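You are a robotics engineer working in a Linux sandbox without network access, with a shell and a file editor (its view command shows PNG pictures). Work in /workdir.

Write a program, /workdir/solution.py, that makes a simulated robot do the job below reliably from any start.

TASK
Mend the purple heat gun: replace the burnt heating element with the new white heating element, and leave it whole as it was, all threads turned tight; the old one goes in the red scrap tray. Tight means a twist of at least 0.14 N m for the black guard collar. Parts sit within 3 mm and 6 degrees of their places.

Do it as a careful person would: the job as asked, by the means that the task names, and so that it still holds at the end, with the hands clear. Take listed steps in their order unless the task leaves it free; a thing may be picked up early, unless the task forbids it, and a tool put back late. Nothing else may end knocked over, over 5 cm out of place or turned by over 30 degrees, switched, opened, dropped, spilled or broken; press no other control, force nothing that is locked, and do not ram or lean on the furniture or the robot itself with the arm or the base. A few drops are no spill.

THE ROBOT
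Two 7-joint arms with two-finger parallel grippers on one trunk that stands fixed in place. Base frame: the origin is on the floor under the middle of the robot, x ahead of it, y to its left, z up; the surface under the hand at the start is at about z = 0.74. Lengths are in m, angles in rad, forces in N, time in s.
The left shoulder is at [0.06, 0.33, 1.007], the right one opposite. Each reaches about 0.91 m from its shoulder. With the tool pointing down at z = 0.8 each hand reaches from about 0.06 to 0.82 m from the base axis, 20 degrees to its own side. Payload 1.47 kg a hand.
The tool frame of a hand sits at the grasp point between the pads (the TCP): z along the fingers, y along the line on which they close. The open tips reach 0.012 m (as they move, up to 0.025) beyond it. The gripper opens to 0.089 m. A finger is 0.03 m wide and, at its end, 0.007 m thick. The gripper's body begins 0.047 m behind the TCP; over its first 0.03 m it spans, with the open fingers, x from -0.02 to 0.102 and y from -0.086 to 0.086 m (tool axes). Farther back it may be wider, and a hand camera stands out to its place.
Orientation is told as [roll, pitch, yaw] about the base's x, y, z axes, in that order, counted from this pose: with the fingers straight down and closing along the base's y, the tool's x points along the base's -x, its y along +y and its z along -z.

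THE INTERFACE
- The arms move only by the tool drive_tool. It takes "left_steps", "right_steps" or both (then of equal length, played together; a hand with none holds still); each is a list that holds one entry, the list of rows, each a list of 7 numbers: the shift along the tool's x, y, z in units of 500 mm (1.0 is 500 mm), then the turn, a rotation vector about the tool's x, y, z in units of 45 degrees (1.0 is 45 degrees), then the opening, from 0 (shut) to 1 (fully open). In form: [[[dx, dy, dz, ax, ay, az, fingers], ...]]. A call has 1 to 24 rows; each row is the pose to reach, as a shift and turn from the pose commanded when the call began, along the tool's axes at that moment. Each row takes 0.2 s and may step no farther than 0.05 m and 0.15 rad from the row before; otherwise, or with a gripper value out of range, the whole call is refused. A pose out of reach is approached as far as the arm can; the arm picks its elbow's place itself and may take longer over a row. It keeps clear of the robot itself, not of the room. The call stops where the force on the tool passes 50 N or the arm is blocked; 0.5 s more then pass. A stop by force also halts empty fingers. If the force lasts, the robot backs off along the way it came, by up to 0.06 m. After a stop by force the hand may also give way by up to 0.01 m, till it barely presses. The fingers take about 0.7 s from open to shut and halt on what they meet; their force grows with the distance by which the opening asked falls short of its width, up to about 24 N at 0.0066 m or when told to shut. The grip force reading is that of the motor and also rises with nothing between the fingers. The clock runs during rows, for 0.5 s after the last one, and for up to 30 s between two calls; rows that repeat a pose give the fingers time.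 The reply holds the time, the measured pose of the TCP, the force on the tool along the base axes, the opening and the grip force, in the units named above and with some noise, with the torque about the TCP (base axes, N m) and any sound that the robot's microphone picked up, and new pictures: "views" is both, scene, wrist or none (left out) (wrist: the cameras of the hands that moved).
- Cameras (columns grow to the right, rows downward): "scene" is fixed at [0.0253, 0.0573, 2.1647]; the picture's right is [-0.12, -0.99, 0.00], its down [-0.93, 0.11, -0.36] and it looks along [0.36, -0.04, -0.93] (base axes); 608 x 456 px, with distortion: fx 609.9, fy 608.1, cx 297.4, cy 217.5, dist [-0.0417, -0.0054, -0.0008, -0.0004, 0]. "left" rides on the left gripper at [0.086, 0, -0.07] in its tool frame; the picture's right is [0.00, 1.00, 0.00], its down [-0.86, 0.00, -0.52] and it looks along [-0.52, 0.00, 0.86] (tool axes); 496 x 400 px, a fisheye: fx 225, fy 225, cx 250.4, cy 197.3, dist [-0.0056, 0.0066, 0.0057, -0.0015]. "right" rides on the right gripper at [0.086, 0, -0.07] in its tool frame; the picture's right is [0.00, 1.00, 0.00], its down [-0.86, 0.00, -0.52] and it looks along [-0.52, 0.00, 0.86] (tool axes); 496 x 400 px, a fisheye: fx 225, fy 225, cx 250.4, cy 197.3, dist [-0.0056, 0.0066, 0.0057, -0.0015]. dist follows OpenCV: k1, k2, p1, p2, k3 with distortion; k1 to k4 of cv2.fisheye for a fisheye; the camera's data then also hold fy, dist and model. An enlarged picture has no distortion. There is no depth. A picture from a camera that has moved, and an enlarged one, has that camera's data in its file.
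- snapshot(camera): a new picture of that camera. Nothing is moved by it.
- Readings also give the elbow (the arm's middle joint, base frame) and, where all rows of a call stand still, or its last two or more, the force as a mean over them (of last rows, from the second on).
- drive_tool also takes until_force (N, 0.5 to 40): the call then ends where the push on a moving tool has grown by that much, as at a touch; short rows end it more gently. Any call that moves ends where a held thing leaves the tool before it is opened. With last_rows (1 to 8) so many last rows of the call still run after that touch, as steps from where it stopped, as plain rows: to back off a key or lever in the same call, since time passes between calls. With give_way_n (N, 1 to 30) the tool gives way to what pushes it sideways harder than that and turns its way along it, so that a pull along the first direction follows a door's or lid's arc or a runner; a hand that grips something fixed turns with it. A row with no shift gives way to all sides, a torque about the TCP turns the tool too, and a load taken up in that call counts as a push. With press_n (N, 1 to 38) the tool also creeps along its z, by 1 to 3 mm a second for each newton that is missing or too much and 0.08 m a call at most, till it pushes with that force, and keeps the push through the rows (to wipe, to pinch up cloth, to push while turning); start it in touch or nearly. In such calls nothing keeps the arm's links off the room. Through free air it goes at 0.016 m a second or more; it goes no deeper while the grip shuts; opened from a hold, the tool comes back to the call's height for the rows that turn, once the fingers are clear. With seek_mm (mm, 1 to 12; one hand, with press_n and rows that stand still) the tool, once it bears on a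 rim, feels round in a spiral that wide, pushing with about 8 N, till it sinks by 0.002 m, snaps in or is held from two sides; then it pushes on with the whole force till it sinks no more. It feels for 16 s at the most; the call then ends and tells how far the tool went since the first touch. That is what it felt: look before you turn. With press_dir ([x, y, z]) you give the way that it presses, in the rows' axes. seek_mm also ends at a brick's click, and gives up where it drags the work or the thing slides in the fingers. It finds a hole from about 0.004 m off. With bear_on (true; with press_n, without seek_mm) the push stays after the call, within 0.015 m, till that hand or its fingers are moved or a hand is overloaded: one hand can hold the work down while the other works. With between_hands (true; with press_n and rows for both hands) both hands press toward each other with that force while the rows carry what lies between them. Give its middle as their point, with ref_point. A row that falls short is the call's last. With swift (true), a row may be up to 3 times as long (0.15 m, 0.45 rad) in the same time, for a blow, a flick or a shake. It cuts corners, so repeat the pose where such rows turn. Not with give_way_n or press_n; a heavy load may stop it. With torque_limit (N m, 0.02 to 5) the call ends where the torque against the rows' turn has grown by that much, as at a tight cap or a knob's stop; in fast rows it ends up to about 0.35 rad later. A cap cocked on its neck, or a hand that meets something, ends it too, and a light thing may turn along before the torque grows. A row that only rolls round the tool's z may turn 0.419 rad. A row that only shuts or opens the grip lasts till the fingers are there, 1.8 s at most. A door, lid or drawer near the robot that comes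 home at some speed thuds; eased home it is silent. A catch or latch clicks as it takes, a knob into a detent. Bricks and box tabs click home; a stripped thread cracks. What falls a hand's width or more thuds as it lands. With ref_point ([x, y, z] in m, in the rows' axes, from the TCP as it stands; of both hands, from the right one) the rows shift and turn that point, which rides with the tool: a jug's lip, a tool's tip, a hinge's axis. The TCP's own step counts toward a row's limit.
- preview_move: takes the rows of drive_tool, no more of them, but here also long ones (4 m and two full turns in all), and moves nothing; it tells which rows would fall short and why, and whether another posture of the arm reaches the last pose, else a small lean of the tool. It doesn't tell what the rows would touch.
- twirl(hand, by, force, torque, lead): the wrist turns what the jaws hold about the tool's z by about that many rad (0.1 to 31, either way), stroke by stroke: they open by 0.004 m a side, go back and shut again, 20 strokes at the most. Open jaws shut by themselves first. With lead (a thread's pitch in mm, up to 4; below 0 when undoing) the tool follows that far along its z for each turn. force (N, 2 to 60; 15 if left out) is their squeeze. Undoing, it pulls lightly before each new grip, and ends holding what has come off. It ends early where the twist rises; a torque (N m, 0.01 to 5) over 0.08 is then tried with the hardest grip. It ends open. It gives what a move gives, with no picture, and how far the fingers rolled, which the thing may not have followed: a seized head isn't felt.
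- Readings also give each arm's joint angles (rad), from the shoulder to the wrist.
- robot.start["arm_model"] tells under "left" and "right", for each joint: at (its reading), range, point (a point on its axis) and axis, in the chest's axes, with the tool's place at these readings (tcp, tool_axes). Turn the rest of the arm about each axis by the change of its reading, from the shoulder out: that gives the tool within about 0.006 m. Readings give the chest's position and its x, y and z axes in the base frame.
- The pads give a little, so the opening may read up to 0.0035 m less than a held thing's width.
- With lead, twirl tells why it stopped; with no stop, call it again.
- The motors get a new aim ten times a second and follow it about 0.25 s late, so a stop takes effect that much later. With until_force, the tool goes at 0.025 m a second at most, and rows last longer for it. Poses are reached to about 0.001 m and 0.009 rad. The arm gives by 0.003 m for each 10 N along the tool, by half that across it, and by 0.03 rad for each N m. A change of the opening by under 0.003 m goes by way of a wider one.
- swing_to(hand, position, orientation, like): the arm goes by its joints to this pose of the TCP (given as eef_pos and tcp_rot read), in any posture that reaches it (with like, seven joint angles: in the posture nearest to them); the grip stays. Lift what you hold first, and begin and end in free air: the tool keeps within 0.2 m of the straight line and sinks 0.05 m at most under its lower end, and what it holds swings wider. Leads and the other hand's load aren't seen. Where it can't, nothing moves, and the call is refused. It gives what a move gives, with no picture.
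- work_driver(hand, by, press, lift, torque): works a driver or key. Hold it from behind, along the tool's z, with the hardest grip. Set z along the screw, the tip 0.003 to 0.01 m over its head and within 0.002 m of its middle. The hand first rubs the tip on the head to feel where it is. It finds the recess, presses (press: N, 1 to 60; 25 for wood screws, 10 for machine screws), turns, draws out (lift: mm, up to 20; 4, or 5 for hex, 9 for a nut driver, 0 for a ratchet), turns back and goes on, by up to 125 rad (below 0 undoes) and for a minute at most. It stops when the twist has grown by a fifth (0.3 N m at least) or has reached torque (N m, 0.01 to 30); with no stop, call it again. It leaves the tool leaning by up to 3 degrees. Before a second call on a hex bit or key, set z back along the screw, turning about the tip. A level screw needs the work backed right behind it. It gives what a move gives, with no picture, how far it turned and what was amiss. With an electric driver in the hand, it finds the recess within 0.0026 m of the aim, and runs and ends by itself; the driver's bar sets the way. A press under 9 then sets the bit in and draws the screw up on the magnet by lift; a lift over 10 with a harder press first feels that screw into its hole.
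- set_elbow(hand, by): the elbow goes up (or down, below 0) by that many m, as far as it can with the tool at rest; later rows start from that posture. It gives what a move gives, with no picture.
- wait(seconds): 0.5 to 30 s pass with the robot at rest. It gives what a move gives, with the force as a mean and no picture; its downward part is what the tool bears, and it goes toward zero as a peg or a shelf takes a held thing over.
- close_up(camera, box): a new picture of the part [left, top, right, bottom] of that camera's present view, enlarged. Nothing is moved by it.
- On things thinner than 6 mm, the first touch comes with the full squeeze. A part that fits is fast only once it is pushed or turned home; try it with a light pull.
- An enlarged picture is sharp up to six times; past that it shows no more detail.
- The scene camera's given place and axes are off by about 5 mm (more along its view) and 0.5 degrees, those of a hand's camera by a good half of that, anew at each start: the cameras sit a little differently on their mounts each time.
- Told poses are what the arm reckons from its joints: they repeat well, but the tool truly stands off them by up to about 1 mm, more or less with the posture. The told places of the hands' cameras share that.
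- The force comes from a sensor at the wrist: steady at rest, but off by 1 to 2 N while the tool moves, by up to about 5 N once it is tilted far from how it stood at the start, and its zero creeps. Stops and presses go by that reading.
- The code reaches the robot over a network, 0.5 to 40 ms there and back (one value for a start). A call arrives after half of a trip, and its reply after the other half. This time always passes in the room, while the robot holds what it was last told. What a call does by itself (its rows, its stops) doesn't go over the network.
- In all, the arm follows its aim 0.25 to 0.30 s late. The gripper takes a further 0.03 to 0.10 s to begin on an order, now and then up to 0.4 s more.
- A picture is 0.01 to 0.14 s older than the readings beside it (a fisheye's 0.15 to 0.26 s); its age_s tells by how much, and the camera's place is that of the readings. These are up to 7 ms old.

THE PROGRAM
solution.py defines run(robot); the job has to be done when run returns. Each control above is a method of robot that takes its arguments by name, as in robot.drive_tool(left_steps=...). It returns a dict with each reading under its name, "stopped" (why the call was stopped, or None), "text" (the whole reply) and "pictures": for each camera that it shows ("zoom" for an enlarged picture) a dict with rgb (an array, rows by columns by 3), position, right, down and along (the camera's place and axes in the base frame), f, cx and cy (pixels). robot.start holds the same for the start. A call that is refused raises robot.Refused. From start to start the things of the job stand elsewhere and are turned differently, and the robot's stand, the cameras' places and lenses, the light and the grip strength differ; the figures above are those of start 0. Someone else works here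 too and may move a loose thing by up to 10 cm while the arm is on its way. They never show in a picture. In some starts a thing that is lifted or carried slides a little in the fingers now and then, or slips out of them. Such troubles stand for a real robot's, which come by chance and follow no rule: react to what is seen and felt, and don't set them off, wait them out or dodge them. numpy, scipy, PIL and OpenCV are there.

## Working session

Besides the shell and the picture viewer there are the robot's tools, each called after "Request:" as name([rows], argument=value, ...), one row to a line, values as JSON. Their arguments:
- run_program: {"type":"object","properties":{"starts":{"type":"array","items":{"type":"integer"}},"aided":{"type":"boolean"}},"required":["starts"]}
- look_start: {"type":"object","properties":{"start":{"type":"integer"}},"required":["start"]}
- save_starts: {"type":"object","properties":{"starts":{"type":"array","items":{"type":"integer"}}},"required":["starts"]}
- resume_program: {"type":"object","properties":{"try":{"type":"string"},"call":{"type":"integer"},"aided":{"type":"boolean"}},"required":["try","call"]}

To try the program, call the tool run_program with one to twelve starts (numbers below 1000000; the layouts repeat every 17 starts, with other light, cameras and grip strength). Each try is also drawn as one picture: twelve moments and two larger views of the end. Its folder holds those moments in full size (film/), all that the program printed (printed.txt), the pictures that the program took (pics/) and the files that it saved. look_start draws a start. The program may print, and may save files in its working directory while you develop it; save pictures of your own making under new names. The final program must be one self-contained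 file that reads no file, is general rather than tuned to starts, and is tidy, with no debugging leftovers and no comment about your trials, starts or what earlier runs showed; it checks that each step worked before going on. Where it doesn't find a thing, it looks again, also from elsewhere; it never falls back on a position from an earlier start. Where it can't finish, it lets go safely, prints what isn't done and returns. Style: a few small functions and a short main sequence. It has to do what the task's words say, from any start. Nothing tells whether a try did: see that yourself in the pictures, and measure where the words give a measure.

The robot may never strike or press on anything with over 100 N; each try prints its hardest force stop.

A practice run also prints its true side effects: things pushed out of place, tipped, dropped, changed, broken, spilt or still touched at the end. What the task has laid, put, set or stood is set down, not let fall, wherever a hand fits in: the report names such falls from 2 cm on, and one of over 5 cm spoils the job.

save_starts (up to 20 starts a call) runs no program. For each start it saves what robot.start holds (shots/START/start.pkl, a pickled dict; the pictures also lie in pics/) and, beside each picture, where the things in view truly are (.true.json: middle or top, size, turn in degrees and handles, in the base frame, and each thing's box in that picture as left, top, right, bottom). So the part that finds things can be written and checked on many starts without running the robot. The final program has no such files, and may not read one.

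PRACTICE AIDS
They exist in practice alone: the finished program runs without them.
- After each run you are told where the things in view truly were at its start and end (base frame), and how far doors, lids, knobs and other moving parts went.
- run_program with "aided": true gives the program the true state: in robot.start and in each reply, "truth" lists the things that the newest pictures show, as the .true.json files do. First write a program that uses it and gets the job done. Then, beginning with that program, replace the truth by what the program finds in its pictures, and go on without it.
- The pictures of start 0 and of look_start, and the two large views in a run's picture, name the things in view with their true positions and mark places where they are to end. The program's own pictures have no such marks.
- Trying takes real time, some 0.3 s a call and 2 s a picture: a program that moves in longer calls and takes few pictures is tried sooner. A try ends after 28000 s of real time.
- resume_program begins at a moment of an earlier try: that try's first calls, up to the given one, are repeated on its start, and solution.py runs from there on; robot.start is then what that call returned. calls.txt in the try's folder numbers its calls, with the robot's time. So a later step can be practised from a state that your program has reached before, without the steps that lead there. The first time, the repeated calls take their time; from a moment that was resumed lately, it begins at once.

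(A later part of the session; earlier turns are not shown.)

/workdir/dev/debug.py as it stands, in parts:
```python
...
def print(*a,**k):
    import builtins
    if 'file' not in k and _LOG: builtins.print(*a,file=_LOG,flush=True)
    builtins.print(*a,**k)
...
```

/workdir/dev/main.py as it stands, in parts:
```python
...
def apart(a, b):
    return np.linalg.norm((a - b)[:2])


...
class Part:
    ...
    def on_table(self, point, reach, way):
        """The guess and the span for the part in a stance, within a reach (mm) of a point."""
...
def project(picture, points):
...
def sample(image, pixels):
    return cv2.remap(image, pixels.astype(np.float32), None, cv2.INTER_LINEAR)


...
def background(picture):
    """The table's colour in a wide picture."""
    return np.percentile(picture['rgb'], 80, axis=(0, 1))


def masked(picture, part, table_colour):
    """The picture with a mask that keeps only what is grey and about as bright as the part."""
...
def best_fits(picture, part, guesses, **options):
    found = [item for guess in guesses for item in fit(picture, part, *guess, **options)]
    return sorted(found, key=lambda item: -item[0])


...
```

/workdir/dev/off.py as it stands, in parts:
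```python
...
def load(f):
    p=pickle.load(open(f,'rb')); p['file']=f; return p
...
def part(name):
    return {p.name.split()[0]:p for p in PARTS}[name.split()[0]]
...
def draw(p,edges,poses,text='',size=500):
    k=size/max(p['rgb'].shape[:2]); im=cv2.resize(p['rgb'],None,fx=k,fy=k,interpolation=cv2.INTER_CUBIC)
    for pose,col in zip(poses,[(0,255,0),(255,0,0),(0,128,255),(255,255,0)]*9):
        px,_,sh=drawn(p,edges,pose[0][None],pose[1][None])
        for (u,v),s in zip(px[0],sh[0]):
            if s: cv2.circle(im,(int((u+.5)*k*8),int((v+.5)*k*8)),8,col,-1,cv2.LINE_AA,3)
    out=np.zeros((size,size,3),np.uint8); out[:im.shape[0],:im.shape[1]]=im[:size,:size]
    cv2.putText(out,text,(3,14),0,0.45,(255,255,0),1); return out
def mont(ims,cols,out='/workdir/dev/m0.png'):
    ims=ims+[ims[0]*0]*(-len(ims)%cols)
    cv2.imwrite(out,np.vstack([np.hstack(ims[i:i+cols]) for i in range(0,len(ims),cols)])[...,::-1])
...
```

```bash
cd /workdir; awk '/== step 5/{exit} {print}' runs/042_start144/log.txt | cut -c1-170 | sed -n 22,75p
```

```text
013 t66 l tube 1.25 [0.5967, 0.0208, 0.8993] d[0.6 1.8 0.3] [-0.  0.  0.]  | 1s calibrate<survey
   cal left [0.595 0.02  0.932] [-1.5  0.5  1. ] [ 0.02  0.22 -0.07]
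== step 1 lay out the white element call 46 t 66.2
   travel l [0.475 0.12  1.025] [0.   0.   0.13] 3s [ 0.1 -0.1  0.4  1.9  0.   1.3 -2.6] search<lay_out
014 t69 l white  1.00 [0.4465, 0.0085, 0.7542] d[ -28.3 -111.3   -0.8] [-129.1   -0.4    0. ]  | 4s spy<search<lay_out
015 t69 l white  1.48 [0.447, 0.0081, 0.7544] d[ 0.4 -0.4 -0.6] [-129.2    0.2    0. ]  | 3s spy<search<lay_out
   travel r [0.455 0.017 0.821] [0.   0.   0.89] 14s [ 2.8 -0.9 -1.9  1.9 -0.9  1.1 -2.7] close_in<pick<lay_out
016 t94 r white  0.12 [0.4545, -0.0022, 0.7525] d[  7.6 -10.3  -2.5] [ 93.7   0.  -25.2]  | 3s confirm<close_in<pick<lay_out
   travel l [0.447 0.008 1.025] [ 0.    0.   -0.09] 30s [ 0.3  0.1  0.4  1.8 -0.   1.3 -2.5] search<pick<lay_out
017 t108 l white  0.40 [0.4548, -0.0619, 0.7535] d[  7.8 -70.   -1.5] [-86.8   1.5  -0. ]  | 4s spy<search<pick<lay_out
018 t108 l white  1.08 [0.4545, -0.0621, 0.7537] d[-0.2 -0.3 -1.3] [-86.1   1.    0. ]  | 3s spy<search<pick<lay_out
   travel r [ 0.454 -0.05   0.821] [0.   0.   1.64] 16s [ 0.6  0.3  0.   2.2 -0.   0.7  2.1] close_in<pick<lay_out
019 t135 r white  1.25 [0.458, -0.0635, 0.7538] d[ 3.5 -1.4 -1.2] [-86.    0.   68.1]  | 3s confirm<close_in<pick<lay_out
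   grasp r white element [0.4572, -0.0515, 0.7708] [ 0.    0.   -4.64] open 0.026 load -0.4 room 0.0200 clutter 0
   travel r [ 0.43  -0.132  0.834] [-0.28  0.   -1.57] 19s [ 0.5  0.2 -0.1  2.2  0.2  1.  -1.2] set_down<put_aside<lay_out
020 t163 r white  0.85 [0.4257, -0.1234, 0.8169] d[ 1.4 -2.4 12.8] [   0.2   -0.  -111.9]  | 3s measure_hold<set_down<put_aside<lay_out
021 t163 r white  0.79 [0.4256, -0.1244, 0.8163] d[-0.1 -1.  -0.6] [ 0.5  0.3 -1. ]  | 1s measure_hold<set_down<put_aside<lay_out
   touch True r [0.4285, -0.1286, 0.77] open 0.0255 set_down<put_aside<lay_out
   travel r [ 0.425 -0.132  0.819] [ 0.    0.   -1.58] 13s [ 0.5  0.1  0.   2.4 -0.   0.6 -1.1] close_in<pick<lay_out
022 t192 r white  1.05 [0.419, -0.1184, 0.7532] d[-5.8  1.9 -1.8] [89.8 -0.1 79. ]  | 3s confirm<close_in<pick<lay_out
   grasp r white element [0.4142, -0.1303, 0.7716] [ 0.28 -0.   -1.58] open 0.0255 load -0.1 room 0.0200 clutter 0
   travel r [ 0.431 -0.132  0.836] [-0.28 -0.01 -1.57] 14s [ 0.6  0.2 -0.2  2.2  0.2  1.  -1.2] set_down<put_aside<lay_out
023 t214 r white  0.69 [0.4253, -0.1221, 0.8162] d[ 1.5 -1.7 12.4] [  -0.8   -1.2 -117.1]  | 2s measure_hold<set_down<put_aside<lay_out
024 t214 r white  0.84 [0.4258, -0.1225, 0.8164] d[ 0.5 -0.4  0.2] [-1.2  0.8 -9.7]  | 1s measure_hold<set_down<put_aside<lay_out
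   touch True r [0.4292, -0.1295, 0.7715] open 0.0255 set_down<put_aside<lay_out
   travel r [ 0.425 -0.132  0.819] [ 0.    0.   -1.57] 13s [ 0.6  0.1 -0.1  2.4  0.   0.6 -1.1] close_in<pick<lay_out
025 t243 r white  1.07 [0.4264, -0.1177, 0.7531] d[ 0.9  1.9 -1.9] [90.2 -0.3 33.9]  | 3s confirm<close_in<pick<lay_out
   grasp r white element [0.4218, -0.1297, 0.7716] [ 0.27  0.   -1.57] open 0.0255 load -0.3 room 0.0200 clutter 0
   travel r [ 0.425 -0.132  0.838] [-0.   -0.   -1.57] 13s [ 0.7  0.  -0.2  2.4  0.   0.7 -1.1] set_down<put_aside<lay_out
026 t266 r white  0.85 [0.4255, -0.1216, 0.8177] d[ 1.3 -0.4 13.9] [  -0.1    0.1 -161.8]  | 3s measure_hold<set_down<put_aside<lay_out
027 t266 r white  0.90 [0.4256, -0.1213, 0.8183] d[0.1 0.3 0.6] [-0.1 -0.  -3.3]  | 1s measure_hold<set_down<put_aside<lay_out
   touch True r [0.4236, -0.1307, 0.7732] open 0.0255 set_down<put_aside<lay_out
== step 2 unscrew the collar call 138 t 285.4
   travel l [0.595 0.02  0.977] [0.   0.   0.07] 179s [ 0.5  0.5  0.1  1.3 -0.   1.3 -2.5] over_gun<sight<unscrew<pick<take_off
028 t296 l tube 1.46 [0.5949, 0.0195, 0.8986] d[ 0.1 -0.3 -0.4] [-0.  0.  0.]  | 0s sight<unscrew<pick<take_off
   >> 356.1 left ['fingers rolled: -14.835', 'strokes: 5', 'stopped: it has come off its thread and is still held'] twirl<unscrew<pick<take_off
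   travel l [0.425 0.24  0.841] [0.  0.  0.2] 21s [ 0.5 -0.1 -0.2  2.6 -0.   0.7 -2.7] set_down<put_aside<take_off
029 t378 l collar 1.23 [0.4245, 0.2403, 0.8194] d[ 0.3  0.5 13.5] [-0.2  0.9 -0. ]  | 2s measure_hold<set_down<put_aside<take_off
030 t378 l collar 1.12 [0.4243, 0.2404, 0.8197] d[-0.2  0.1  0.3] [-0.6  0.1 -0. ]  | 1s measure_hold<set_down<put_aside<take_off
   touch True l [0.4247, 0.2394, 0.7769] open 0.0515 set_down<put_aside<take_off
== step 3 take off the tube call 167 t 394.6
   travel l [0.595 0.02  0.966] [0.   0.   0.07] 5s [ 0.6  0.5 -0.1  1.3  0.   1.3 -2.6] close_in<pick<take_off
031 t401 l tube 1.61 [0.5938, 0.0199, 0.8988] d[-1.1  0.4  0.1] [-0.   0.9  0. ]  | 0s confirm<close_in<pick<take_off
   grasp l tube [0.5938, 0.0199, 0.9158] [-0.    0.    0.07] open 0.0329 load -0.2 room -0.0217 clutter 0
   travel l [0.495 0.12  0.854] [ 0.   -0.02  0.2 ] 12s [ 0.5  0.2 -0.1  2.2  0.   0.8 -2.5] set_down<put_aside<take_off
032 t420 l tube 1.44 [0.4961, 0.1221, 0.8386] d[ 1.2  1.  14.3] [ 0.  -0.5 -3.9]  | 2s measure_hold<set_down<put_aside<take_off
033 t420 l tube 1.61 [0.4961, 0.122, 0.8389] d[ 0.  -0.   0.3] [ 0.1 -0.1 -0. ]  | 1s measure_hold<set_down<put_aside<take_off
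   touch True l [0.4939, 0.1194, 0.789] open 0.0329 set_down<put_aside<take_off
== step 4 put the burnt element in the tray call 190 t 438.6
   travel l [0.595 0.08  0.868] [ 0.   -0.9  -1.57] 15s [ 0.2  0.5 -0.   1.9  1.2  1.   1. ] gun_held<pick<fetch<scrap
   travel r [0.585 0.02  0.965] [ 0.   -0.61  0.  ] 7s [ 0.6  0.3  0.   1.9 -0.7  0.6 -2. ] close_in<pick<fetch<scrap
034 t472 r burnt  1.03 [0.595, 0.0191, 0.8897] d[ 0.1 -0.7  0.2] [ 0.1 -0.3  0. ]  | 1s confirm<close_in<pick<fetch<scrap
   grasp r burnt element [0.5851, 0.0191, 0.9157] [ 0.   -0.61 -0.  ] open 0.026 load 0.3 room -0.0235 clutter 0
   >> 481.2 right ['heard: pop'] drive<draw_off<close_in<pick<fetch<scrap
```

```bash
cd /workdir; cp dev/main.py solution.py; grep -n -i -E "start|trial|\brun|debug|open\(|pickle|truth" solution.py; python -m pyflakes solution.py 2>&1 | head; wc -l solution.py; awk 'length>100' solution.py; python -c "import solution"
```

```text
4:centre and a frame, whose z is the part's axis and whose y runs through an element's two pins.
54:def slope(rise, run):
56:    return wrap(2 * np.arctan2(rise, run)) / 2
87:def arc(radius, height, start=-2.0, end=2.0, count=40, y=0.0, face=0):
90:    return [(y, radius, height, start + (k + 0.5) / count * (end - start), 0, face)
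230:def fit(picture, part, guess, span, mesh=2.5, starts=3):
254:    while len(grid) and len(found) < starts:
551:                         mesh=3.5, starts=8)
552:                and self.see(part, (part.pose, [4, 4, 6, 6, 6, 35 * part.pinned]), starts=4))
605:        start, angles, radius = self.pos, self.angles, self.part.rub
606:        spiral = [start + radius * s * heading(14 * s) for s in np.sqrt(np.arange(1, 25) / 24)]
610:            if self.pos[2] < start[2] - 0.0015:
612:        self.go(at_height(start, self.pos[2]), angles)
719:            if hand.see(self.tube, wide, mesh=4, starts=6):
775:                        table_colour=colour, mesh=4, starts=6)
802:        for score, pose in best_fits(picture, part, guesses, mesh=5, starts=8):
808:                if hand.see(part, *guesses, table_colour=colour, starts=6):
818:        return hand.see(part, guess, starts=8)
1124:def run(robot):
python3.13: No module named pyflakes
1131 solution.py
```

Request:
run_program(starts=[150,151,152,153,154,155,156,157,158,159,160,161], aided=false)

```text
start 150: the program ran to its end; ended at 1375 s after 489 calls; force stops 0; side effects: none; picture: runs/043_start150/film.png
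truly, at the start (base frame, m): steel nozzle tube middle [0.595, 0.12, 0.899], turned -90.0 degrees; white heating element middle [0.423, 0.183, 0.753], turned -102.0 degrees; black guard collar middle [0.595, 0.12, 0.87], turned -90.0 degrees; burnt heating element middle [0.595, 0.12, 0.89], turned -90.0 degrees; red scrap tray top [0.585, -0.175, 0.744], turned -90.0 degrees; spares block middle [0.585, 0.33, 0.749], turned -90.0 degrees; purple heat gun middle [0.595, 0.063, 0.81], turned -90.0 degrees
truly, at the end (base frame, m): steel nozzle tube middle [0.495, 0.211, 0.773], turned -91.0 degrees; white heating element middle [0.504, -0.116, 0.753], turned 21.0 degrees; black guard collar middle [0.425, 0.331, 0.755], turned 87.0 degrees; burnt heating element middle [0.585, -0.171, 0.757], turned -179.0 degrees; red scrap tray top [0.585, -0.175, 0.744], turned -90.0 degrees; spares block middle [0.585, 0.33, 0.749], turned -90.0 degrees
Trouble: the white element slipped out of the fingers
Trouble: the white element is not to be seen
Trouble: the white element is not to be seen
Trouble: something is in the way of the right hand
Trouble: the white element is not to be seen
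Trouble: the white element is not to be seen
Not done: plug in the white element; put the tube back; screw the collar on tight

start 151: the program ran to its end; ended at 700 s after 308 calls; force stops 0; side effects: none; picture: runs/043_start151/film.png
truly, at the start (base frame, m): steel nozzle tube middle [0.545, 0.02, 0.899], turned -90.0 degrees; white heating element middle [0.423, 0.24, 0.753], turned -55.0 degrees; black guard collar middle [0.545, 0.02, 0.87], turned -90.0 degrees; burnt heating element middle [0.545, 0.02, 0.89], turned -90.0 degrees; red scrap tray top [0.535, -0.275, 0.744], turned -90.0 degrees; purple heat gun middle [0.545, -0.037, 0.81], turned -90.0 degrees; red scrap tray middle [0.535, -0.275, 0.757], turned -90.0 degrees
truly, at the end (base frame, m): steel nozzle tube middle [0.545, 0.021, 0.899], turned -83.0 degrees; white heating element middle [0.545, 0.02, 0.89], turned 90.0 degrees; black guard collar middle [0.545, 0.02, 0.87], turned 80.0 degrees; burnt heating element middle [0.535, -0.27, 0.757], turned -180.0 degrees; red scrap tray top [0.535, -0.275, 0.744], turned -90.0 degrees; red scrap tray middle [0.535, -0.275, 0.757], turned -90.0 degrees; spares block middle [0.516, 0.239, 0.749], turned -61.0 degrees

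start 152: the program ran to its end; ended at 662 s after 285 calls; force stops 0; side effects: none; picture: runs/043_start152/film.png
truly, at the start (base frame, m): steel nozzle tube middle [0.645, -0.03, 0.899], turned -90.0 degrees; white heating element middle [0.592, 0.27, 0.753], turned -44.0 degrees; black guard collar middle [0.645, -0.03, 0.87], turned -90.0 degrees; burnt heating element middle [0.645, -0.03, 0.89], turned -90.0 degrees; red scrap tray top [0.635, -0.325, 0.744], turned -90.0 degrees; purple heat gun middle [0.645, -0.087, 0.81], turned -90.0 degrees
truly, at the end (base frame, m): steel nozzle tube middle [0.645, -0.031, 0.899], turned -101.0 degrees; white heating element middle [0.645, -0.031, 0.89], turned 91.0 degrees; black guard collar middle [0.645, -0.031, 0.87], turned -112.0 degrees; burnt heating element middle [0.635, -0.322, 0.757], turned -180.0 degrees; red scrap tray top [0.635, -0.325, 0.744], turned -90.0 degrees

start 153: the program ran to its end; ended at 622 s after 272 calls; force stops 0; side effects: none; picture: runs/043_start153/film.png
truly, at the start (base frame, m): steel nozzle tube middle [0.595, -0.08, 0.899], turned -90.0 degrees; white heating element middle [0.503, -0.054, 0.753], turned -177.0 degrees; black guard collar middle [0.595, -0.08, 0.87], turned -90.0 degrees; red scrap tray top [0.585, -0.375, 0.744], turned -90.0 degrees; purple heat gun middle [0.595, -0.137, 0.81], turned -90.0 degrees; spares block middle [0.585, 0.13, 0.749], turned -90.0 degrees
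truly, at the end (base frame, m): steel nozzle tube middle [0.596, -0.08, 0.899], turned -104.0 degrees; white heating element middle [0.595, -0.08, 0.89], turned 89.0 degrees; black guard collar middle [0.595, -0.08, 0.87], turned -118.0 degrees; burnt heating element middle [0.587, -0.373, 0.757], turned 180.0 degrees; red scrap tray top [0.585, -0.375, 0.744], turned -90.0 degrees; red scrap tray middle [0.585, -0.375, 0.757], turned -90.0 degrees

start 154: the program ran to its end; ended at 796 s after 335 calls; force stops 0; side effects: none; picture: runs/043_start154/film.png
truly, at the start (base frame, m): steel nozzle tube middle [0.545, 0.02, 0.899], turned -90.0 degrees; white heating element middle [0.429, -0.053, 0.753], turned -174.0 degrees; black guard collar middle [0.545, 0.02, 0.87], turned -90.0 degrees; burnt heating element middle [0.545, 0.02, 0.89], turned -90.0 degrees; red scrap tray top [0.535, -0.275, 0.744], turned -90.0 degrees; spares block middle [0.535, 0.23, 0.749], turned -90.0 degrees; purple heat gun middle [0.545, -0.037, 0.81], turned -90.0 degrees; red scrap tray middle [0.535, -0.275, 0.757], turned -90.0 degrees; heat gun leaflet middle [0.713, 0.327, 0.873], turned -91.0 degrees
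truly, at the end (base frame, m): steel nozzle tube middle [0.545, 0.019, 0.899], turned -82.0 degrees; white heating element middle [0.545, 0.019, 0.89], turned 90.0 degrees; black guard collar middle [0.545, 0.019, 0.87], turned 82.0 degrees; burnt heating element middle [0.536, -0.269, 0.757], turned -179.0 degrees; red scrap tray top [0.535, -0.275, 0.744], turned -90.0 degrees; red scrap tray middle [0.535, -0.275, 0.757], turned -90.0 degrees

start 155: the program ran to its end; ended at 671 s after 296 calls; force stops 0; side effects: none; picture: runs/043_start155/film.png
truly, at the start (base frame, m): steel nozzle tube middle [0.545, 0.07, 0.899], turned -90.0 degrees; white heating element middle [0.359, 0.208, 0.753], turned 89.0 degrees; black guard collar middle [0.545, 0.07, 0.87], turned -90.0 degrees; burnt heating element middle [0.545, 0.07, 0.89], turned -90.0 degrees; red scrap tray top [0.535, -0.225, 0.744], turned -90.0 degrees; purple heat gun middle [0.545, 0.014, 0.81], turned -90.0 degrees; red scrap tray middle [0.535, -0.225, 0.757], turned -90.0 degrees; spares block middle [0.535, 0.28, 0.749], turned -90.0 degrees; heat gun leaflet middle [0.722, 0.225, 0.873], turned -87.0 degrees
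truly, at the end (base frame, m): steel nozzle tube middle [0.545, 0.069, 0.899], turned -87.0 degrees; white heating element middle [0.545, 0.069, 0.89], turned 89.0 degrees; black guard collar middle [0.545, 0.069, 0.87], turned 81.0 degrees; burnt heating element middle [0.54, -0.217, 0.757], turned -179.0 degrees; red scrap tray top [0.535, -0.225, 0.744], turned -90.0 degrees; spares block middle [0.535, 0.28, 0.749], turned -90.0 degrees

start 156: the program ran to its end; ended at 953 s after 406 calls; force stops 0; side effects: none; picture: runs/043_start156/film.png
truly, at the start (base frame, m): steel nozzle tube middle [0.645, 0.07, 0.899], turned -90.0 degrees; white heating element middle [0.53, 0.375, 0.753], turned 3.0 degrees; black guard collar middle [0.645, 0.07, 0.87], turned -90.0 degrees; burnt heating element middle [0.645, 0.07, 0.89], turned -90.0 degrees; red scrap tray top [0.635, -0.225, 0.744], turned -90.0 degrees; purple heat gun middle [0.645, 0.013, 0.81], turned -90.0 degrees; spares block middle [0.635, 0.28, 0.749], turned -90.0 degrees
truly, at the end (base frame, m): steel nozzle tube middle [0.646, 0.069, 0.899], turned -94.0 degrees; white heating element middle [0.646, 0.069, 0.89], turned 89.0 degrees; black guard collar middle [0.646, 0.069, 0.87], turned 69.0 degrees; burnt heating element middle [0.636, -0.224, 0.757], turned -180.0 degrees; red scrap tray top [0.635, -0.225, 0.744], turned -90.0 degrees
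Trouble: the white element slipped out of the fingers
Trouble: the white element slipped out of the fingers
Trouble: the tube slipped out of the fingers

start 157: the program ran to its end; ended at 705 s after 300 calls; force stops 0; side effects: none; picture: runs/043_start157/film.png
truly, at the start (base frame, m): steel nozzle tube middle [0.495, -0.08, 0.899], turned -90.0 degrees; white heating element middle [0.387, -0.164, 0.753], turned -82.0 degrees; black guard collar middle [0.495, -0.08, 0.87], turned -90.0 degrees; burnt heating element middle [0.495, -0.08, 0.89], turned -90.0 degrees; red scrap tray top [0.485, -0.375, 0.744], turned -90.0 degrees; purple heat gun middle [0.495, -0.137, 0.81], turned -90.0 degrees; red scrap tray middle [0.485, -0.375, 0.757], turned -90.0 degrees
truly, at the end (base frame, m): steel nozzle tube middle [0.495, -0.081, 0.899], turned -110.0 degrees; white heating element middle [0.496, -0.081, 0.89], turned 90.0 degrees; black guard collar middle [0.496, -0.081, 0.87], turned -127.0 degrees; burnt heating element middle [0.49, -0.369, 0.757], turned 180.0 degrees; red scrap tray top [0.485, -0.375, 0.744], turned -90.0 degrees; red scrap tray middle [0.485, -0.375, 0.757], turned -90.0 degrees

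start 158: the program ran to its end; ended at 722 s after 315 calls; force stops 0; side effects: none; picture: runs/043_start158/film.png
truly, at the start (base frame, m): steel nozzle tube middle [0.545, -0.03, 0.899], turned -90.0 degrees; white heating element middle [0.438, -0.104, 0.753], turned 20.0 degrees; black guard collar middle [0.545, -0.03, 0.87], turned -90.0 degrees; burnt heating element middle [0.545, -0.03, 0.89], turned -90.0 degrees; red scrap tray top [0.535, -0.325, 0.744], turned -90.0 degrees; purple heat gun middle [0.545, -0.087, 0.81], turned -90.0 degrees; red scrap tray middle [0.535, -0.325, 0.757], turned -90.0 degrees; spares block middle [0.535, 0.18, 0.749], turned -90.0 degrees
truly, at the end (base frame, m): steel nozzle tube middle [0.546, -0.031, 0.899], turned -109.0 degrees; white heating element middle [0.546, -0.031, 0.89], turned 88.0 degrees; black guard collar middle [0.546, -0.031, 0.87], turned -128.0 degrees; burnt heating element middle [0.539, -0.319, 0.757], turned 180.0 degrees; red scrap tray top [0.535, -0.325, 0.744], turned -90.0 degrees; red scrap tray middle [0.535, -0.325, 0.757], turned -90.0 degrees

start 159: the program ran to its end; ended at 692 s after 297 calls; force stops 0; side effects: none; picture: runs/043_start159/film.png
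truly, at the start (base frame, m): steel nozzle tube middle [0.545, -0.03, 0.899], turned -90.0 degrees; white heating element middle [0.552, 0.113, 0.753], turned 106.0 degrees; black guard collar middle [0.545, -0.03, 0.87], turned -90.0 degrees; burnt heating element middle [0.545, -0.03, 0.89], turned -90.0 degrees; red scrap tray top [0.535, -0.325, 0.744], turned -90.0 degrees; purple heat gun middle [0.545, -0.086, 0.81], turned -90.0 degrees; spares block middle [0.535, 0.18, 0.749], turned -90.0 degrees; red scrap tray middle [0.535, -0.325, 0.757], turned -90.0 degrees
truly, at the end (base frame, m): steel nozzle tube middle [0.546, -0.031, 0.899], turned -112.0 degrees; white heating element middle [0.546, -0.031, 0.89], turned 90.0 degrees; black guard collar middle [0.546, -0.031, 0.87], turned -128.0 degrees; burnt heating element middle [0.535, -0.32, 0.757], turned -180.0 degrees; red scrap tray top [0.535, -0.325, 0.744], turned -90.0 degrees; red scrap tray middle [0.535, -0.325, 0.757], turned -90.0 degrees

start 160: the program ran to its end; ended at 684 s after 302 calls; force stops 0; side effects: none; picture: runs/043_start160/film.png
truly, at the start (base frame, m): steel nozzle tube middle [0.595, -0.03, 0.899], turned -90.0 degrees; white heating element middle [0.671, 0.193, 0.753], turned 47.0 degrees; black guard collar middle [0.595, -0.03, 0.87], turned -90.0 degrees; burnt heating element middle [0.595, -0.03, 0.89], turned -90.0 degrees; red scrap tray top [0.585, -0.325, 0.744], turned -90.0 degrees; purple heat gun middle [0.595, -0.087, 0.81], turned -90.0 degrees; red scrap tray middle [0.585, -0.325, 0.757], turned -90.0 degrees
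truly, at the end (base frame, m): steel nozzle tube middle [0.596, -0.031, 0.899], turned -106.0 degrees; white heating element middle [0.596, -0.03, 0.89], turned 90.0 degrees; black guard collar middle [0.596, -0.03, 0.87], turned -120.0 degrees; burnt heating element middle [0.587, -0.322, 0.757], turned 179.0 degrees; red scrap tray top [0.585, -0.325, 0.744], turned -90.0 degrees; red scrap tray middle [0.585, -0.325, 0.757], turned -90.0 degrees

start 161: the program ran to its end; ended at 706 s after 307 calls; force stops 0; side effects: none; picture: runs/043_start161/film.png
truly, at the start (base frame, m): steel nozzle tube middle [0.595, 0.02, 0.899], turned -90.0 degrees; white heating element middle [0.449, 0.008, 0.753], turned 141.0 degrees; black guard collar middle [0.595, 0.02, 0.87], turned -90.0 degrees; burnt heating element middle [0.595, 0.02, 0.89], turned -90.0 degrees; red scrap tray top [0.585, -0.275, 0.744], turned -90.0 degrees; purple heat gun middle [0.595, -0.037, 0.81], turned -90.0 degrees; spares block middle [0.585, 0.23, 0.749], turned -90.0 degrees; red scrap tray middle [0.585, -0.275, 0.757], turned -90.0 degrees
truly, at the end (base frame, m): steel nozzle tube middle [0.595, 0.021, 0.899], turned -85.0 degrees; white heating element middle [0.595, 0.02, 0.89], turned 90.0 degrees; black guard collar middle [0.595, 0.02, 0.87], turned 78.0 degrees; burnt heating element middle [0.589, -0.271, 0.757], turned -180.0 degrees; red scrap tray top [0.585, -0.275, 0.744], turned -90.0 degrees
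```

```bash
cd /workdir; cp solution.py dev/final_v15.py; ls runs/043_start150/pics | grep -c png; ls runs/043_start150/pics | grep png | tr '\n' ' '; echo; awk '{print $1,$2,$4}' runs/043_start150/calls.txt | sed -n 165,300p | awk '{printf "%s:%s:%s  ",$1,$2,substr($3,1,5)}'
```

```text
207
000_left.png 000_right.png 000_scene.png 002_left.png 004_right.png 005_left.png 006_right.png 007_left.png 008_right.png 015_zoom.png 025_zoom.png 028_zoom.png 030_zoom.png 040_zoom.png 043_zoom.png 045_zoom.png 048_zoom.png 050_zoom.png 053_zoom.png 055_zoom.png 056_zoom.png 066_zoom.png 079_zoom.png 080_zoom.png 098_zoom.png 114_zoom.png 115_zoom.png 130_zoom.png 143_zoom.png 144_zoom.png 171_zoom.png 186_left.png 187_right.png 191_zoom.png 192_zoom.png 200_zoom.png 204_left.png 205_right.png 210_zoom.png 217_zoom.png 218_zoom.png 225_zoom.png 227_zoom.png 229_zoom.png 232_zoom.png 234_zoom.png 238_zoom.png 239_zoom.png 242_zoom.png 243_zoom.png 244_zoom.png 245_zoom.png 247_zoom.png 248_zoom.png 251_zoom.png 252_zoom.png 253_zoom.png 254_zoom.png 258_zoom.png 259_zoom.png 261_zoom.png 265_zoom.png 267_zoom.png 269_zoom.png 272_zoom.png 276_zoom.png 277_zoom.png 278_zoom.png 280_zoom.png 281_zoom.png 283_zoom.png 284_zoom.png 286_zoom.png 288_zoom.png 289_zoom.png 290_zoom.png 291_zoom.png 296_zoom.png 298_zoom.png 300_zoom.png 302_zoom.png 305_zoom.png 309_zoom.png 310_zoom.png 312_zoom.png 313_zoom.png 314_zoom.png 315_zoom.png 318_zoom.png 319_zoom.png 320_zoom.png 322_zoom.png 323_zoom.png 324_zoom.png 325_zoom.png 329_zoom.png 332_zoom.png 334_zoom.png 336_zoom.png 338_zoom.png 342_zoom.png 343_zoom.png 344_zoom.png 349_zoom.png 350_zoom.png 351_zoom.png 352_zoom.png 354_zoom.png 356_zoom.png 357_zoom.png 358_zoom.png 359_zoom.png 363_zoom.png 366_zoom.png 368_zoom.png 370_zoom.png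 372_zoom.png 376_zoom.png 377_zoom.png 379_zoom.png 380_zoom.png 381_zoom.png 383_zoom.png 385_zoom.png 386_zoom.png 387_zoom.png 388_zoom.png 390_zoom.png 391_zoom.png 392_zoom.png 393_zoom.png 398_zoom.png 399_zoom.png 400_zoom.png 404_zoom.png 405_zoom.png 409_zoom.png 418_zoom.png 419_zoom.png 421_zoom.png 423_zoom.png 425_zoom.png 427_zoom.png 431_zoom.png 432_zoom.png 434_zoom.png 435_zoom.png 437_zoom.png 438_zoom.png 440_zoom.png 441_zoom.png 442_zoom.png 444_zoom.png 445_zoom.png 446_zoom.png 447_zoom.png 451_zoom.png 454_zoom.png 456_zoom.png 458_zoom.png 460_zoom.png 464_zoom.png 465_zoom.png 467_zoom.png 468_zoom.png 469_zoom.png 470_zoom.png 473_zoom.png 475_zoom.png 476_zoom.png 477_zoom.png 478_zoom.png 482_zoom.png 483_zoom.png 485_zoom.png 487_zoom.png 489_zoom.png 491_zoom.png 496_zoom.png 497_zoom.png 499_zoom.png 500_zoom.png 501_zoom.png 502_zoom.png 504_zoom.png 505_zoom.png 506_zoom.png 508_zoom.png 509_zoom.png 510_zoom.png 511_zoom.png 516_zoom.png 518_zoom.png 520_zoom.png 522_zoom.png 524_zoom.png 528_zoom.png 529_zoom.png 533_zoom.png 534_zoom.png 535_zoom.png 536_zoom.png 539_zoom.png 541_zoom.png 542_zoom.png 543_zoom.png 544_zoom.png 
165:379.0:drive  166:379.0:close  167:384.5:drive  168:386.2:drive  169:388.1:drive  170:388.1:snaps  171:388.2:snaps  172:389.4:drive  173:391.2:drive  174:399.7:drive  175:399.7:close  176:404.4:drive  177:405.4:drive  178:406.4:drive  179:408.7:drive  180:410.1:drive  181:412.0:drive  182:412.0:close  183:414.8:close  184:417.8:drive  185:419.3:drive  186:421.2:drive  187:423.8:drive  188:427.6:drive  189:427.6:close  190:433.2:drive  191:433.2:close  192:440.2:drive  193:440.2:close  194:447.6:drive  195:447.6:close  196:454.1:drive  197:454.1:close  198:460.6:drive  199:462.8:swing  200:465.5:drive  201:465.5:close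  202:470.3:close  203:476.0:drive  204:476.0:close  205:480.7:close  206:484.4:close  207:488.0:close  208:494.1:drive  209:494.1:close  210:499.1:close  211:505.1:drive  212:505.1:close  213:509.7:close  214:513.5:close  215:517.1:close  216:523.1:drive  217:524.5:swing  218:528.1:drive  219:528.1:close  220:532.9:close  221:536.7:close  222:541.3:drive  223:542.9:swing  224:544.1:drive  225:544.1:close  226:551.0:drive  227:551.0:close  228:558.1:drive  229:558.1:close  230:564.7:drive  231:564.7:close  232:570.8:drive  233:573.7:swing  234:577.2:drive  235:577.2:close  236:581.7:close  237:585.5:close  238:591.0:drive  239:591.0:close  240:595.6:close  241:599.2:close  242:602.8:close  243:609.5:drive  244:609.5:close  245:616.3:drive  246:616.3:close  247:621.0:close  248:624.6:close  249:628.3:close  250:633.4:drive  251:636.3:swing  252:638.8:drive  253:638.8:close  254:644.6:drive  255:644.6:close  256:651.0:drive  257:651.0:close  258:658.1:drive  259:658.1:close  260:664.9:drive  261:664.9:close  262:671.6:drive  263:673.8:swing  264:677.2:drive  265:677.2:close  266:682.0:close  267:687.6:drive  268:687.6:close  269:692.2:close  270:695.9:close  271:699.6:close  272:705.6:drive  273:705.6:close  274:710.1:close  275:713.8:close  276:719.2:drive  277:719.2:close  278:724.1:close  279:727.6:close  280:731.1:close  281:736.8:drive  282:738.2:swing  283:741.7:drive  284:741.8:close  285:747.0:drive  286:747.0:close  287:752.5:drive  288:752.5:close  289:759.1:drive  290:759.1:close  291:764.7:drive  292:764.7:close  293:769.6:drive  294:772.4:swing  295:775.3:drive  296:775.3:close  297:778.8:close  298:781.4:close  299:785.0:drive  300:786.6:swing  
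```

View /workdir/runs/043_start150/film.png

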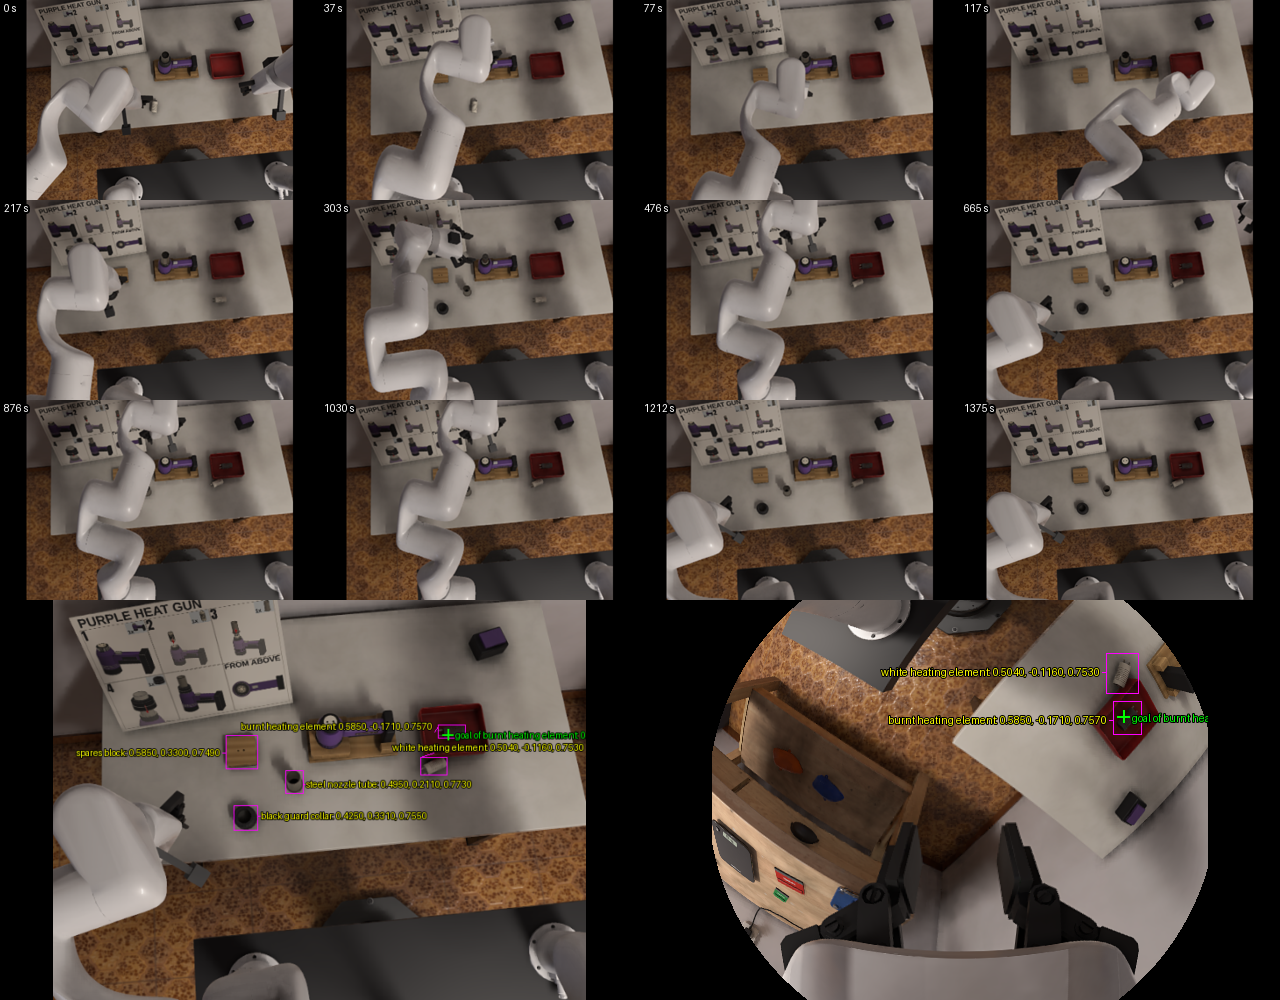

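```bash
cd /workdir/dev; cat ../runs/043_start150/pics/225_zoom.json | head -c 900; cat > h4.py <<'E'
from off import *
import json
D='/workdir/runs/043_start150/pics/'
ims=[]
for n in sys.argv[1:]:
    im=cv2.imread(D+n+'_zoom.png')[...,::-1]; im=cv2.resize(im,(400,400),interpolation=cv2.INTER_AREA); im=np.ascontiguousarray(im)
    cv2.putText(im,n,(3,14),0,0.5,(255,255,0),1); ims.append(im)
mont(ims,4)
E
python h4.py 218 225 227 229 232 234 404 405 409 418 419 421
```

```text
{"position": [0.336, -0.1096, 1.0951], "right": [0.0659, 0.9978, -0.0003], "down": [0.8528, -0.0562, 0.5193], "along": [0.5181, -0.0345, -0.8546], "f": 439.2, "cx": 253.6, "cy": 435.0, "age_s": 0.184}
```

View /workdir/dev/m0.png

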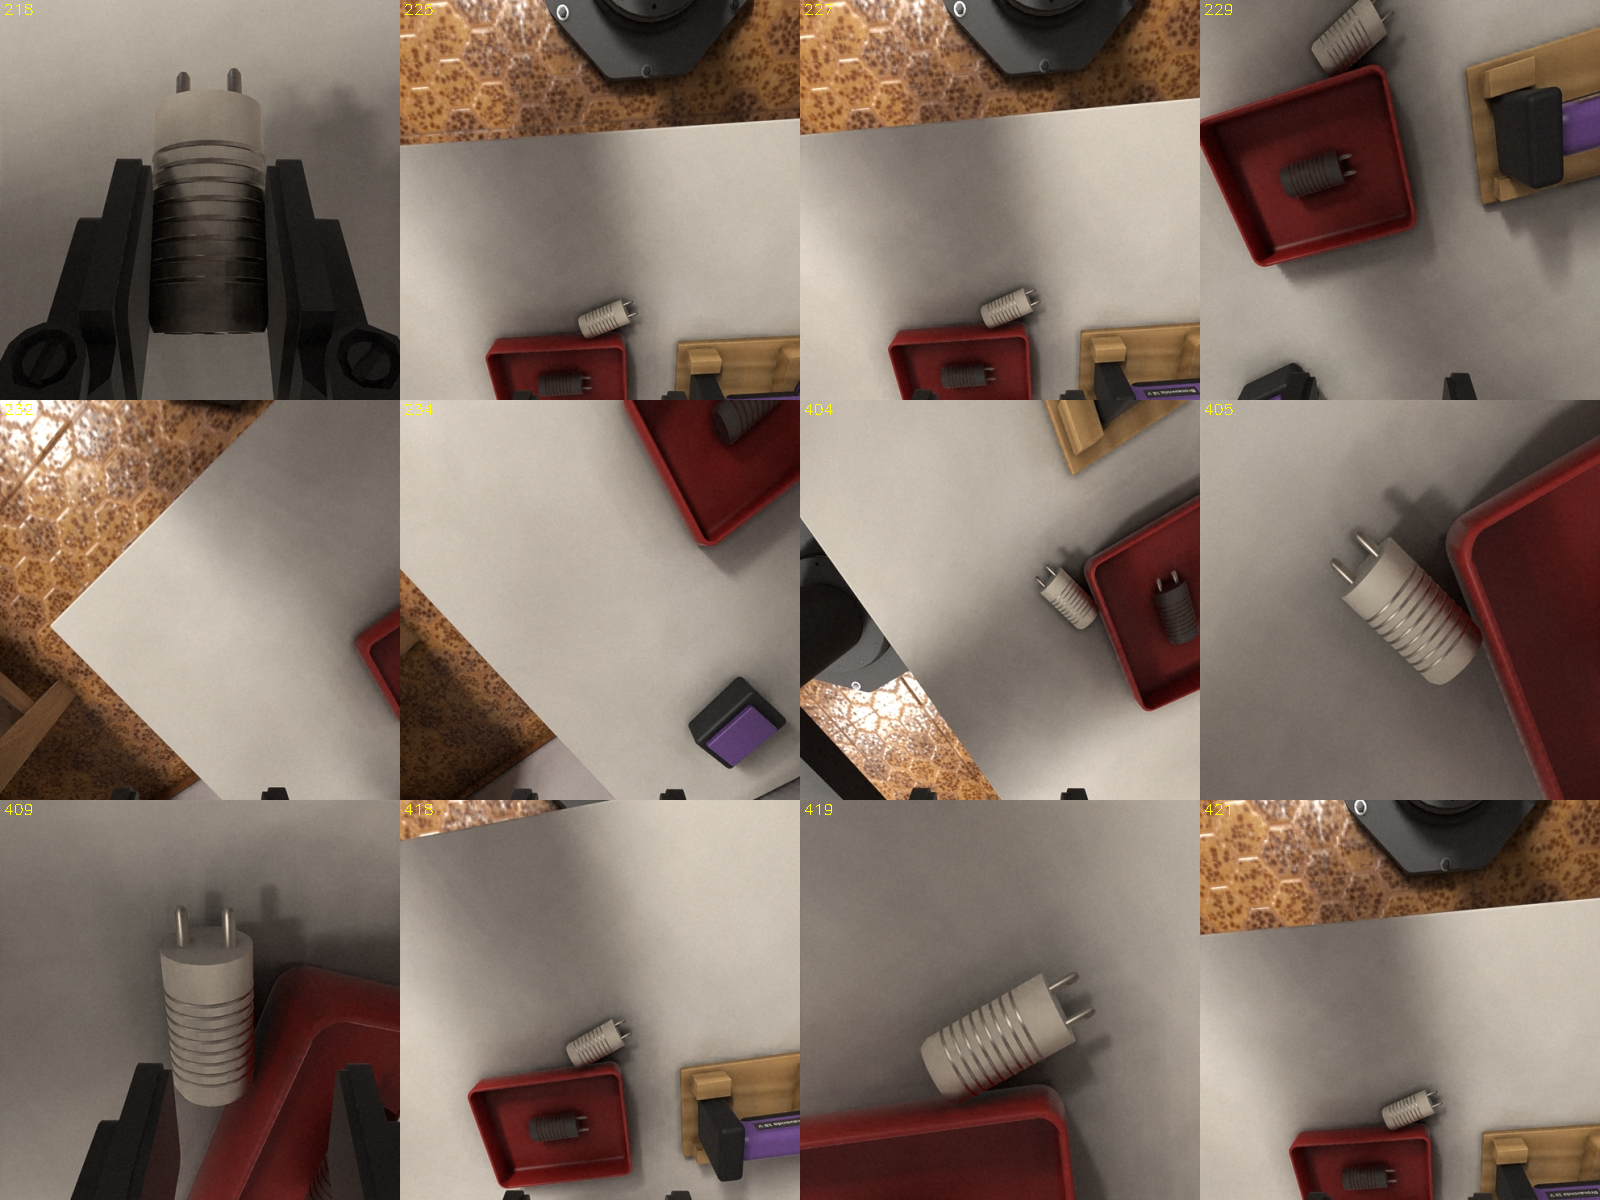

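```bash
cd /workdir/dev; cat > h5.py <<'E'
from off import *
import json
D='/workdir/runs/043_start150/pics/'
def pic(n):
    p={k:np.array(v) if isinstance(v,list) else v for k,v in json.load(open(D+n+'_zoom.json')).items()}
    p['rgb']=np.ascontiguousarray(cv2.imread(D+n+'_zoom.png')[...,::-1]); p['axes']=np.array([p['right'],p['down'],p['along']]); return p
if __name__=='__main__':
  pt=part('white'); ims=[]; true=np.array([0.504,-0.116,0.753])
  for n,tile in (('225',[0.425,-0.12,0]),('227',[0.435,-0.12,0]),('404',[0.504,-0.116,0]),('418',[0.504,-0.116,0])):
    p=pic(n); col=background(p); q=masked(p,pt,col); print(n,p['rgb'].shape,col)
    o=best_fits(q,pt,[pt.on_table(np.array(tile),135,w) for w in (0,-1)],mesh=5,starts=8)
    print('  wide',[(round(float(s),2),round(float(apart(x.centre,true)),3)) for s,x in o[:5]])
    o2=best_fits(q,pt,[pt.on_table(true,15,0)],mesh=2.5,starts=8); print('  local',o2[0][0],o2[0][1].centre)
    o3=best_fits(p,pt,[pt.on_table(true,15,0)],mesh=2.5,starts=8); print('  local unmasked',o3[0][0],o3[0][1].centre)
    ims.append(draw(dict(q,rgb=q['rgb']*q['mask'][...,None]),pt.edges,[o[0][1],o2[0][1]],n))
  for n in ('405','419'):
    p=pic(n); q=masked(p,pt,col)
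    o=best_fits(q,pt,[pt.on_table(true,25,w) for w in (0,-1)],starts=6); s,x=o[0]
    spots = x.centre + np.mgrid[-5:6, -5:6, :1][..., 0].transpose(1, 2, 0) / 1000
    print(n,s,x.centre,'shade',np.median(sample(p['rgb'], project(p, spots)) / col))
    ims.append(draw(dict(q,rgb=q['rgb']*q['mask'][...,None]),pt.edges,[x],n))
  mont(ims,3)
E
python h5.py
```

```text
225 (496, 496, 3) [188. 176. 163.]
  wide [(0.23, 0.002), (0.23, 0.015), (0.16, 0.004), (0.16, 0.014), (0.15, 0.027)]
  local 0.24685046794464643 [ 0.502 -0.131  0.754]
  local unmasked 0.7860541083345899 [ 0.503 -0.117  0.751]
227 (496, 496, 3) [198. 186. 172.]
  wide [(0.25, 0.01), (0.25, 0.016), (0.2, 0.015), (0.17, 0.024), (0.13, 0.037)]
  local 0.2604782097204151 [ 0.494 -0.119  0.758]
  local unmasked 0.7713324707372922 [ 0.502 -0.118  0.751]
404 (496, 496, 3) [198. 187. 173.]
  wide [(0.27, 0.009), (0.27, 0.009), (0.24, 0.012), (0.24, 0.012), (0.16, 0.099)]
  local 0.2757172211972838 [ 0.495 -0.115  0.751]
  local unmasked 0.6814038248704686 [ 0.502 -0.112  0.752]
418 (496, 496, 3) [198. 188. 174.]
  wide [(0.32, 0.008), (0.31, 0.016), (0.15, 0.091), (0.15, 0.091), (0.15, 0.054)]
  local 0.32187832538807576 [ 0.496 -0.118  0.757]
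  local unmasked 0.7273331138936959 [ 0.502 -0.116  0.751]
405 0.6811028328805103 [ 0.502 -0.112  0.753] shade 0.7272727272727273
419 0.592928660687386 [ 0.5   -0.115  0.754] shade 0.7272727272727273
```

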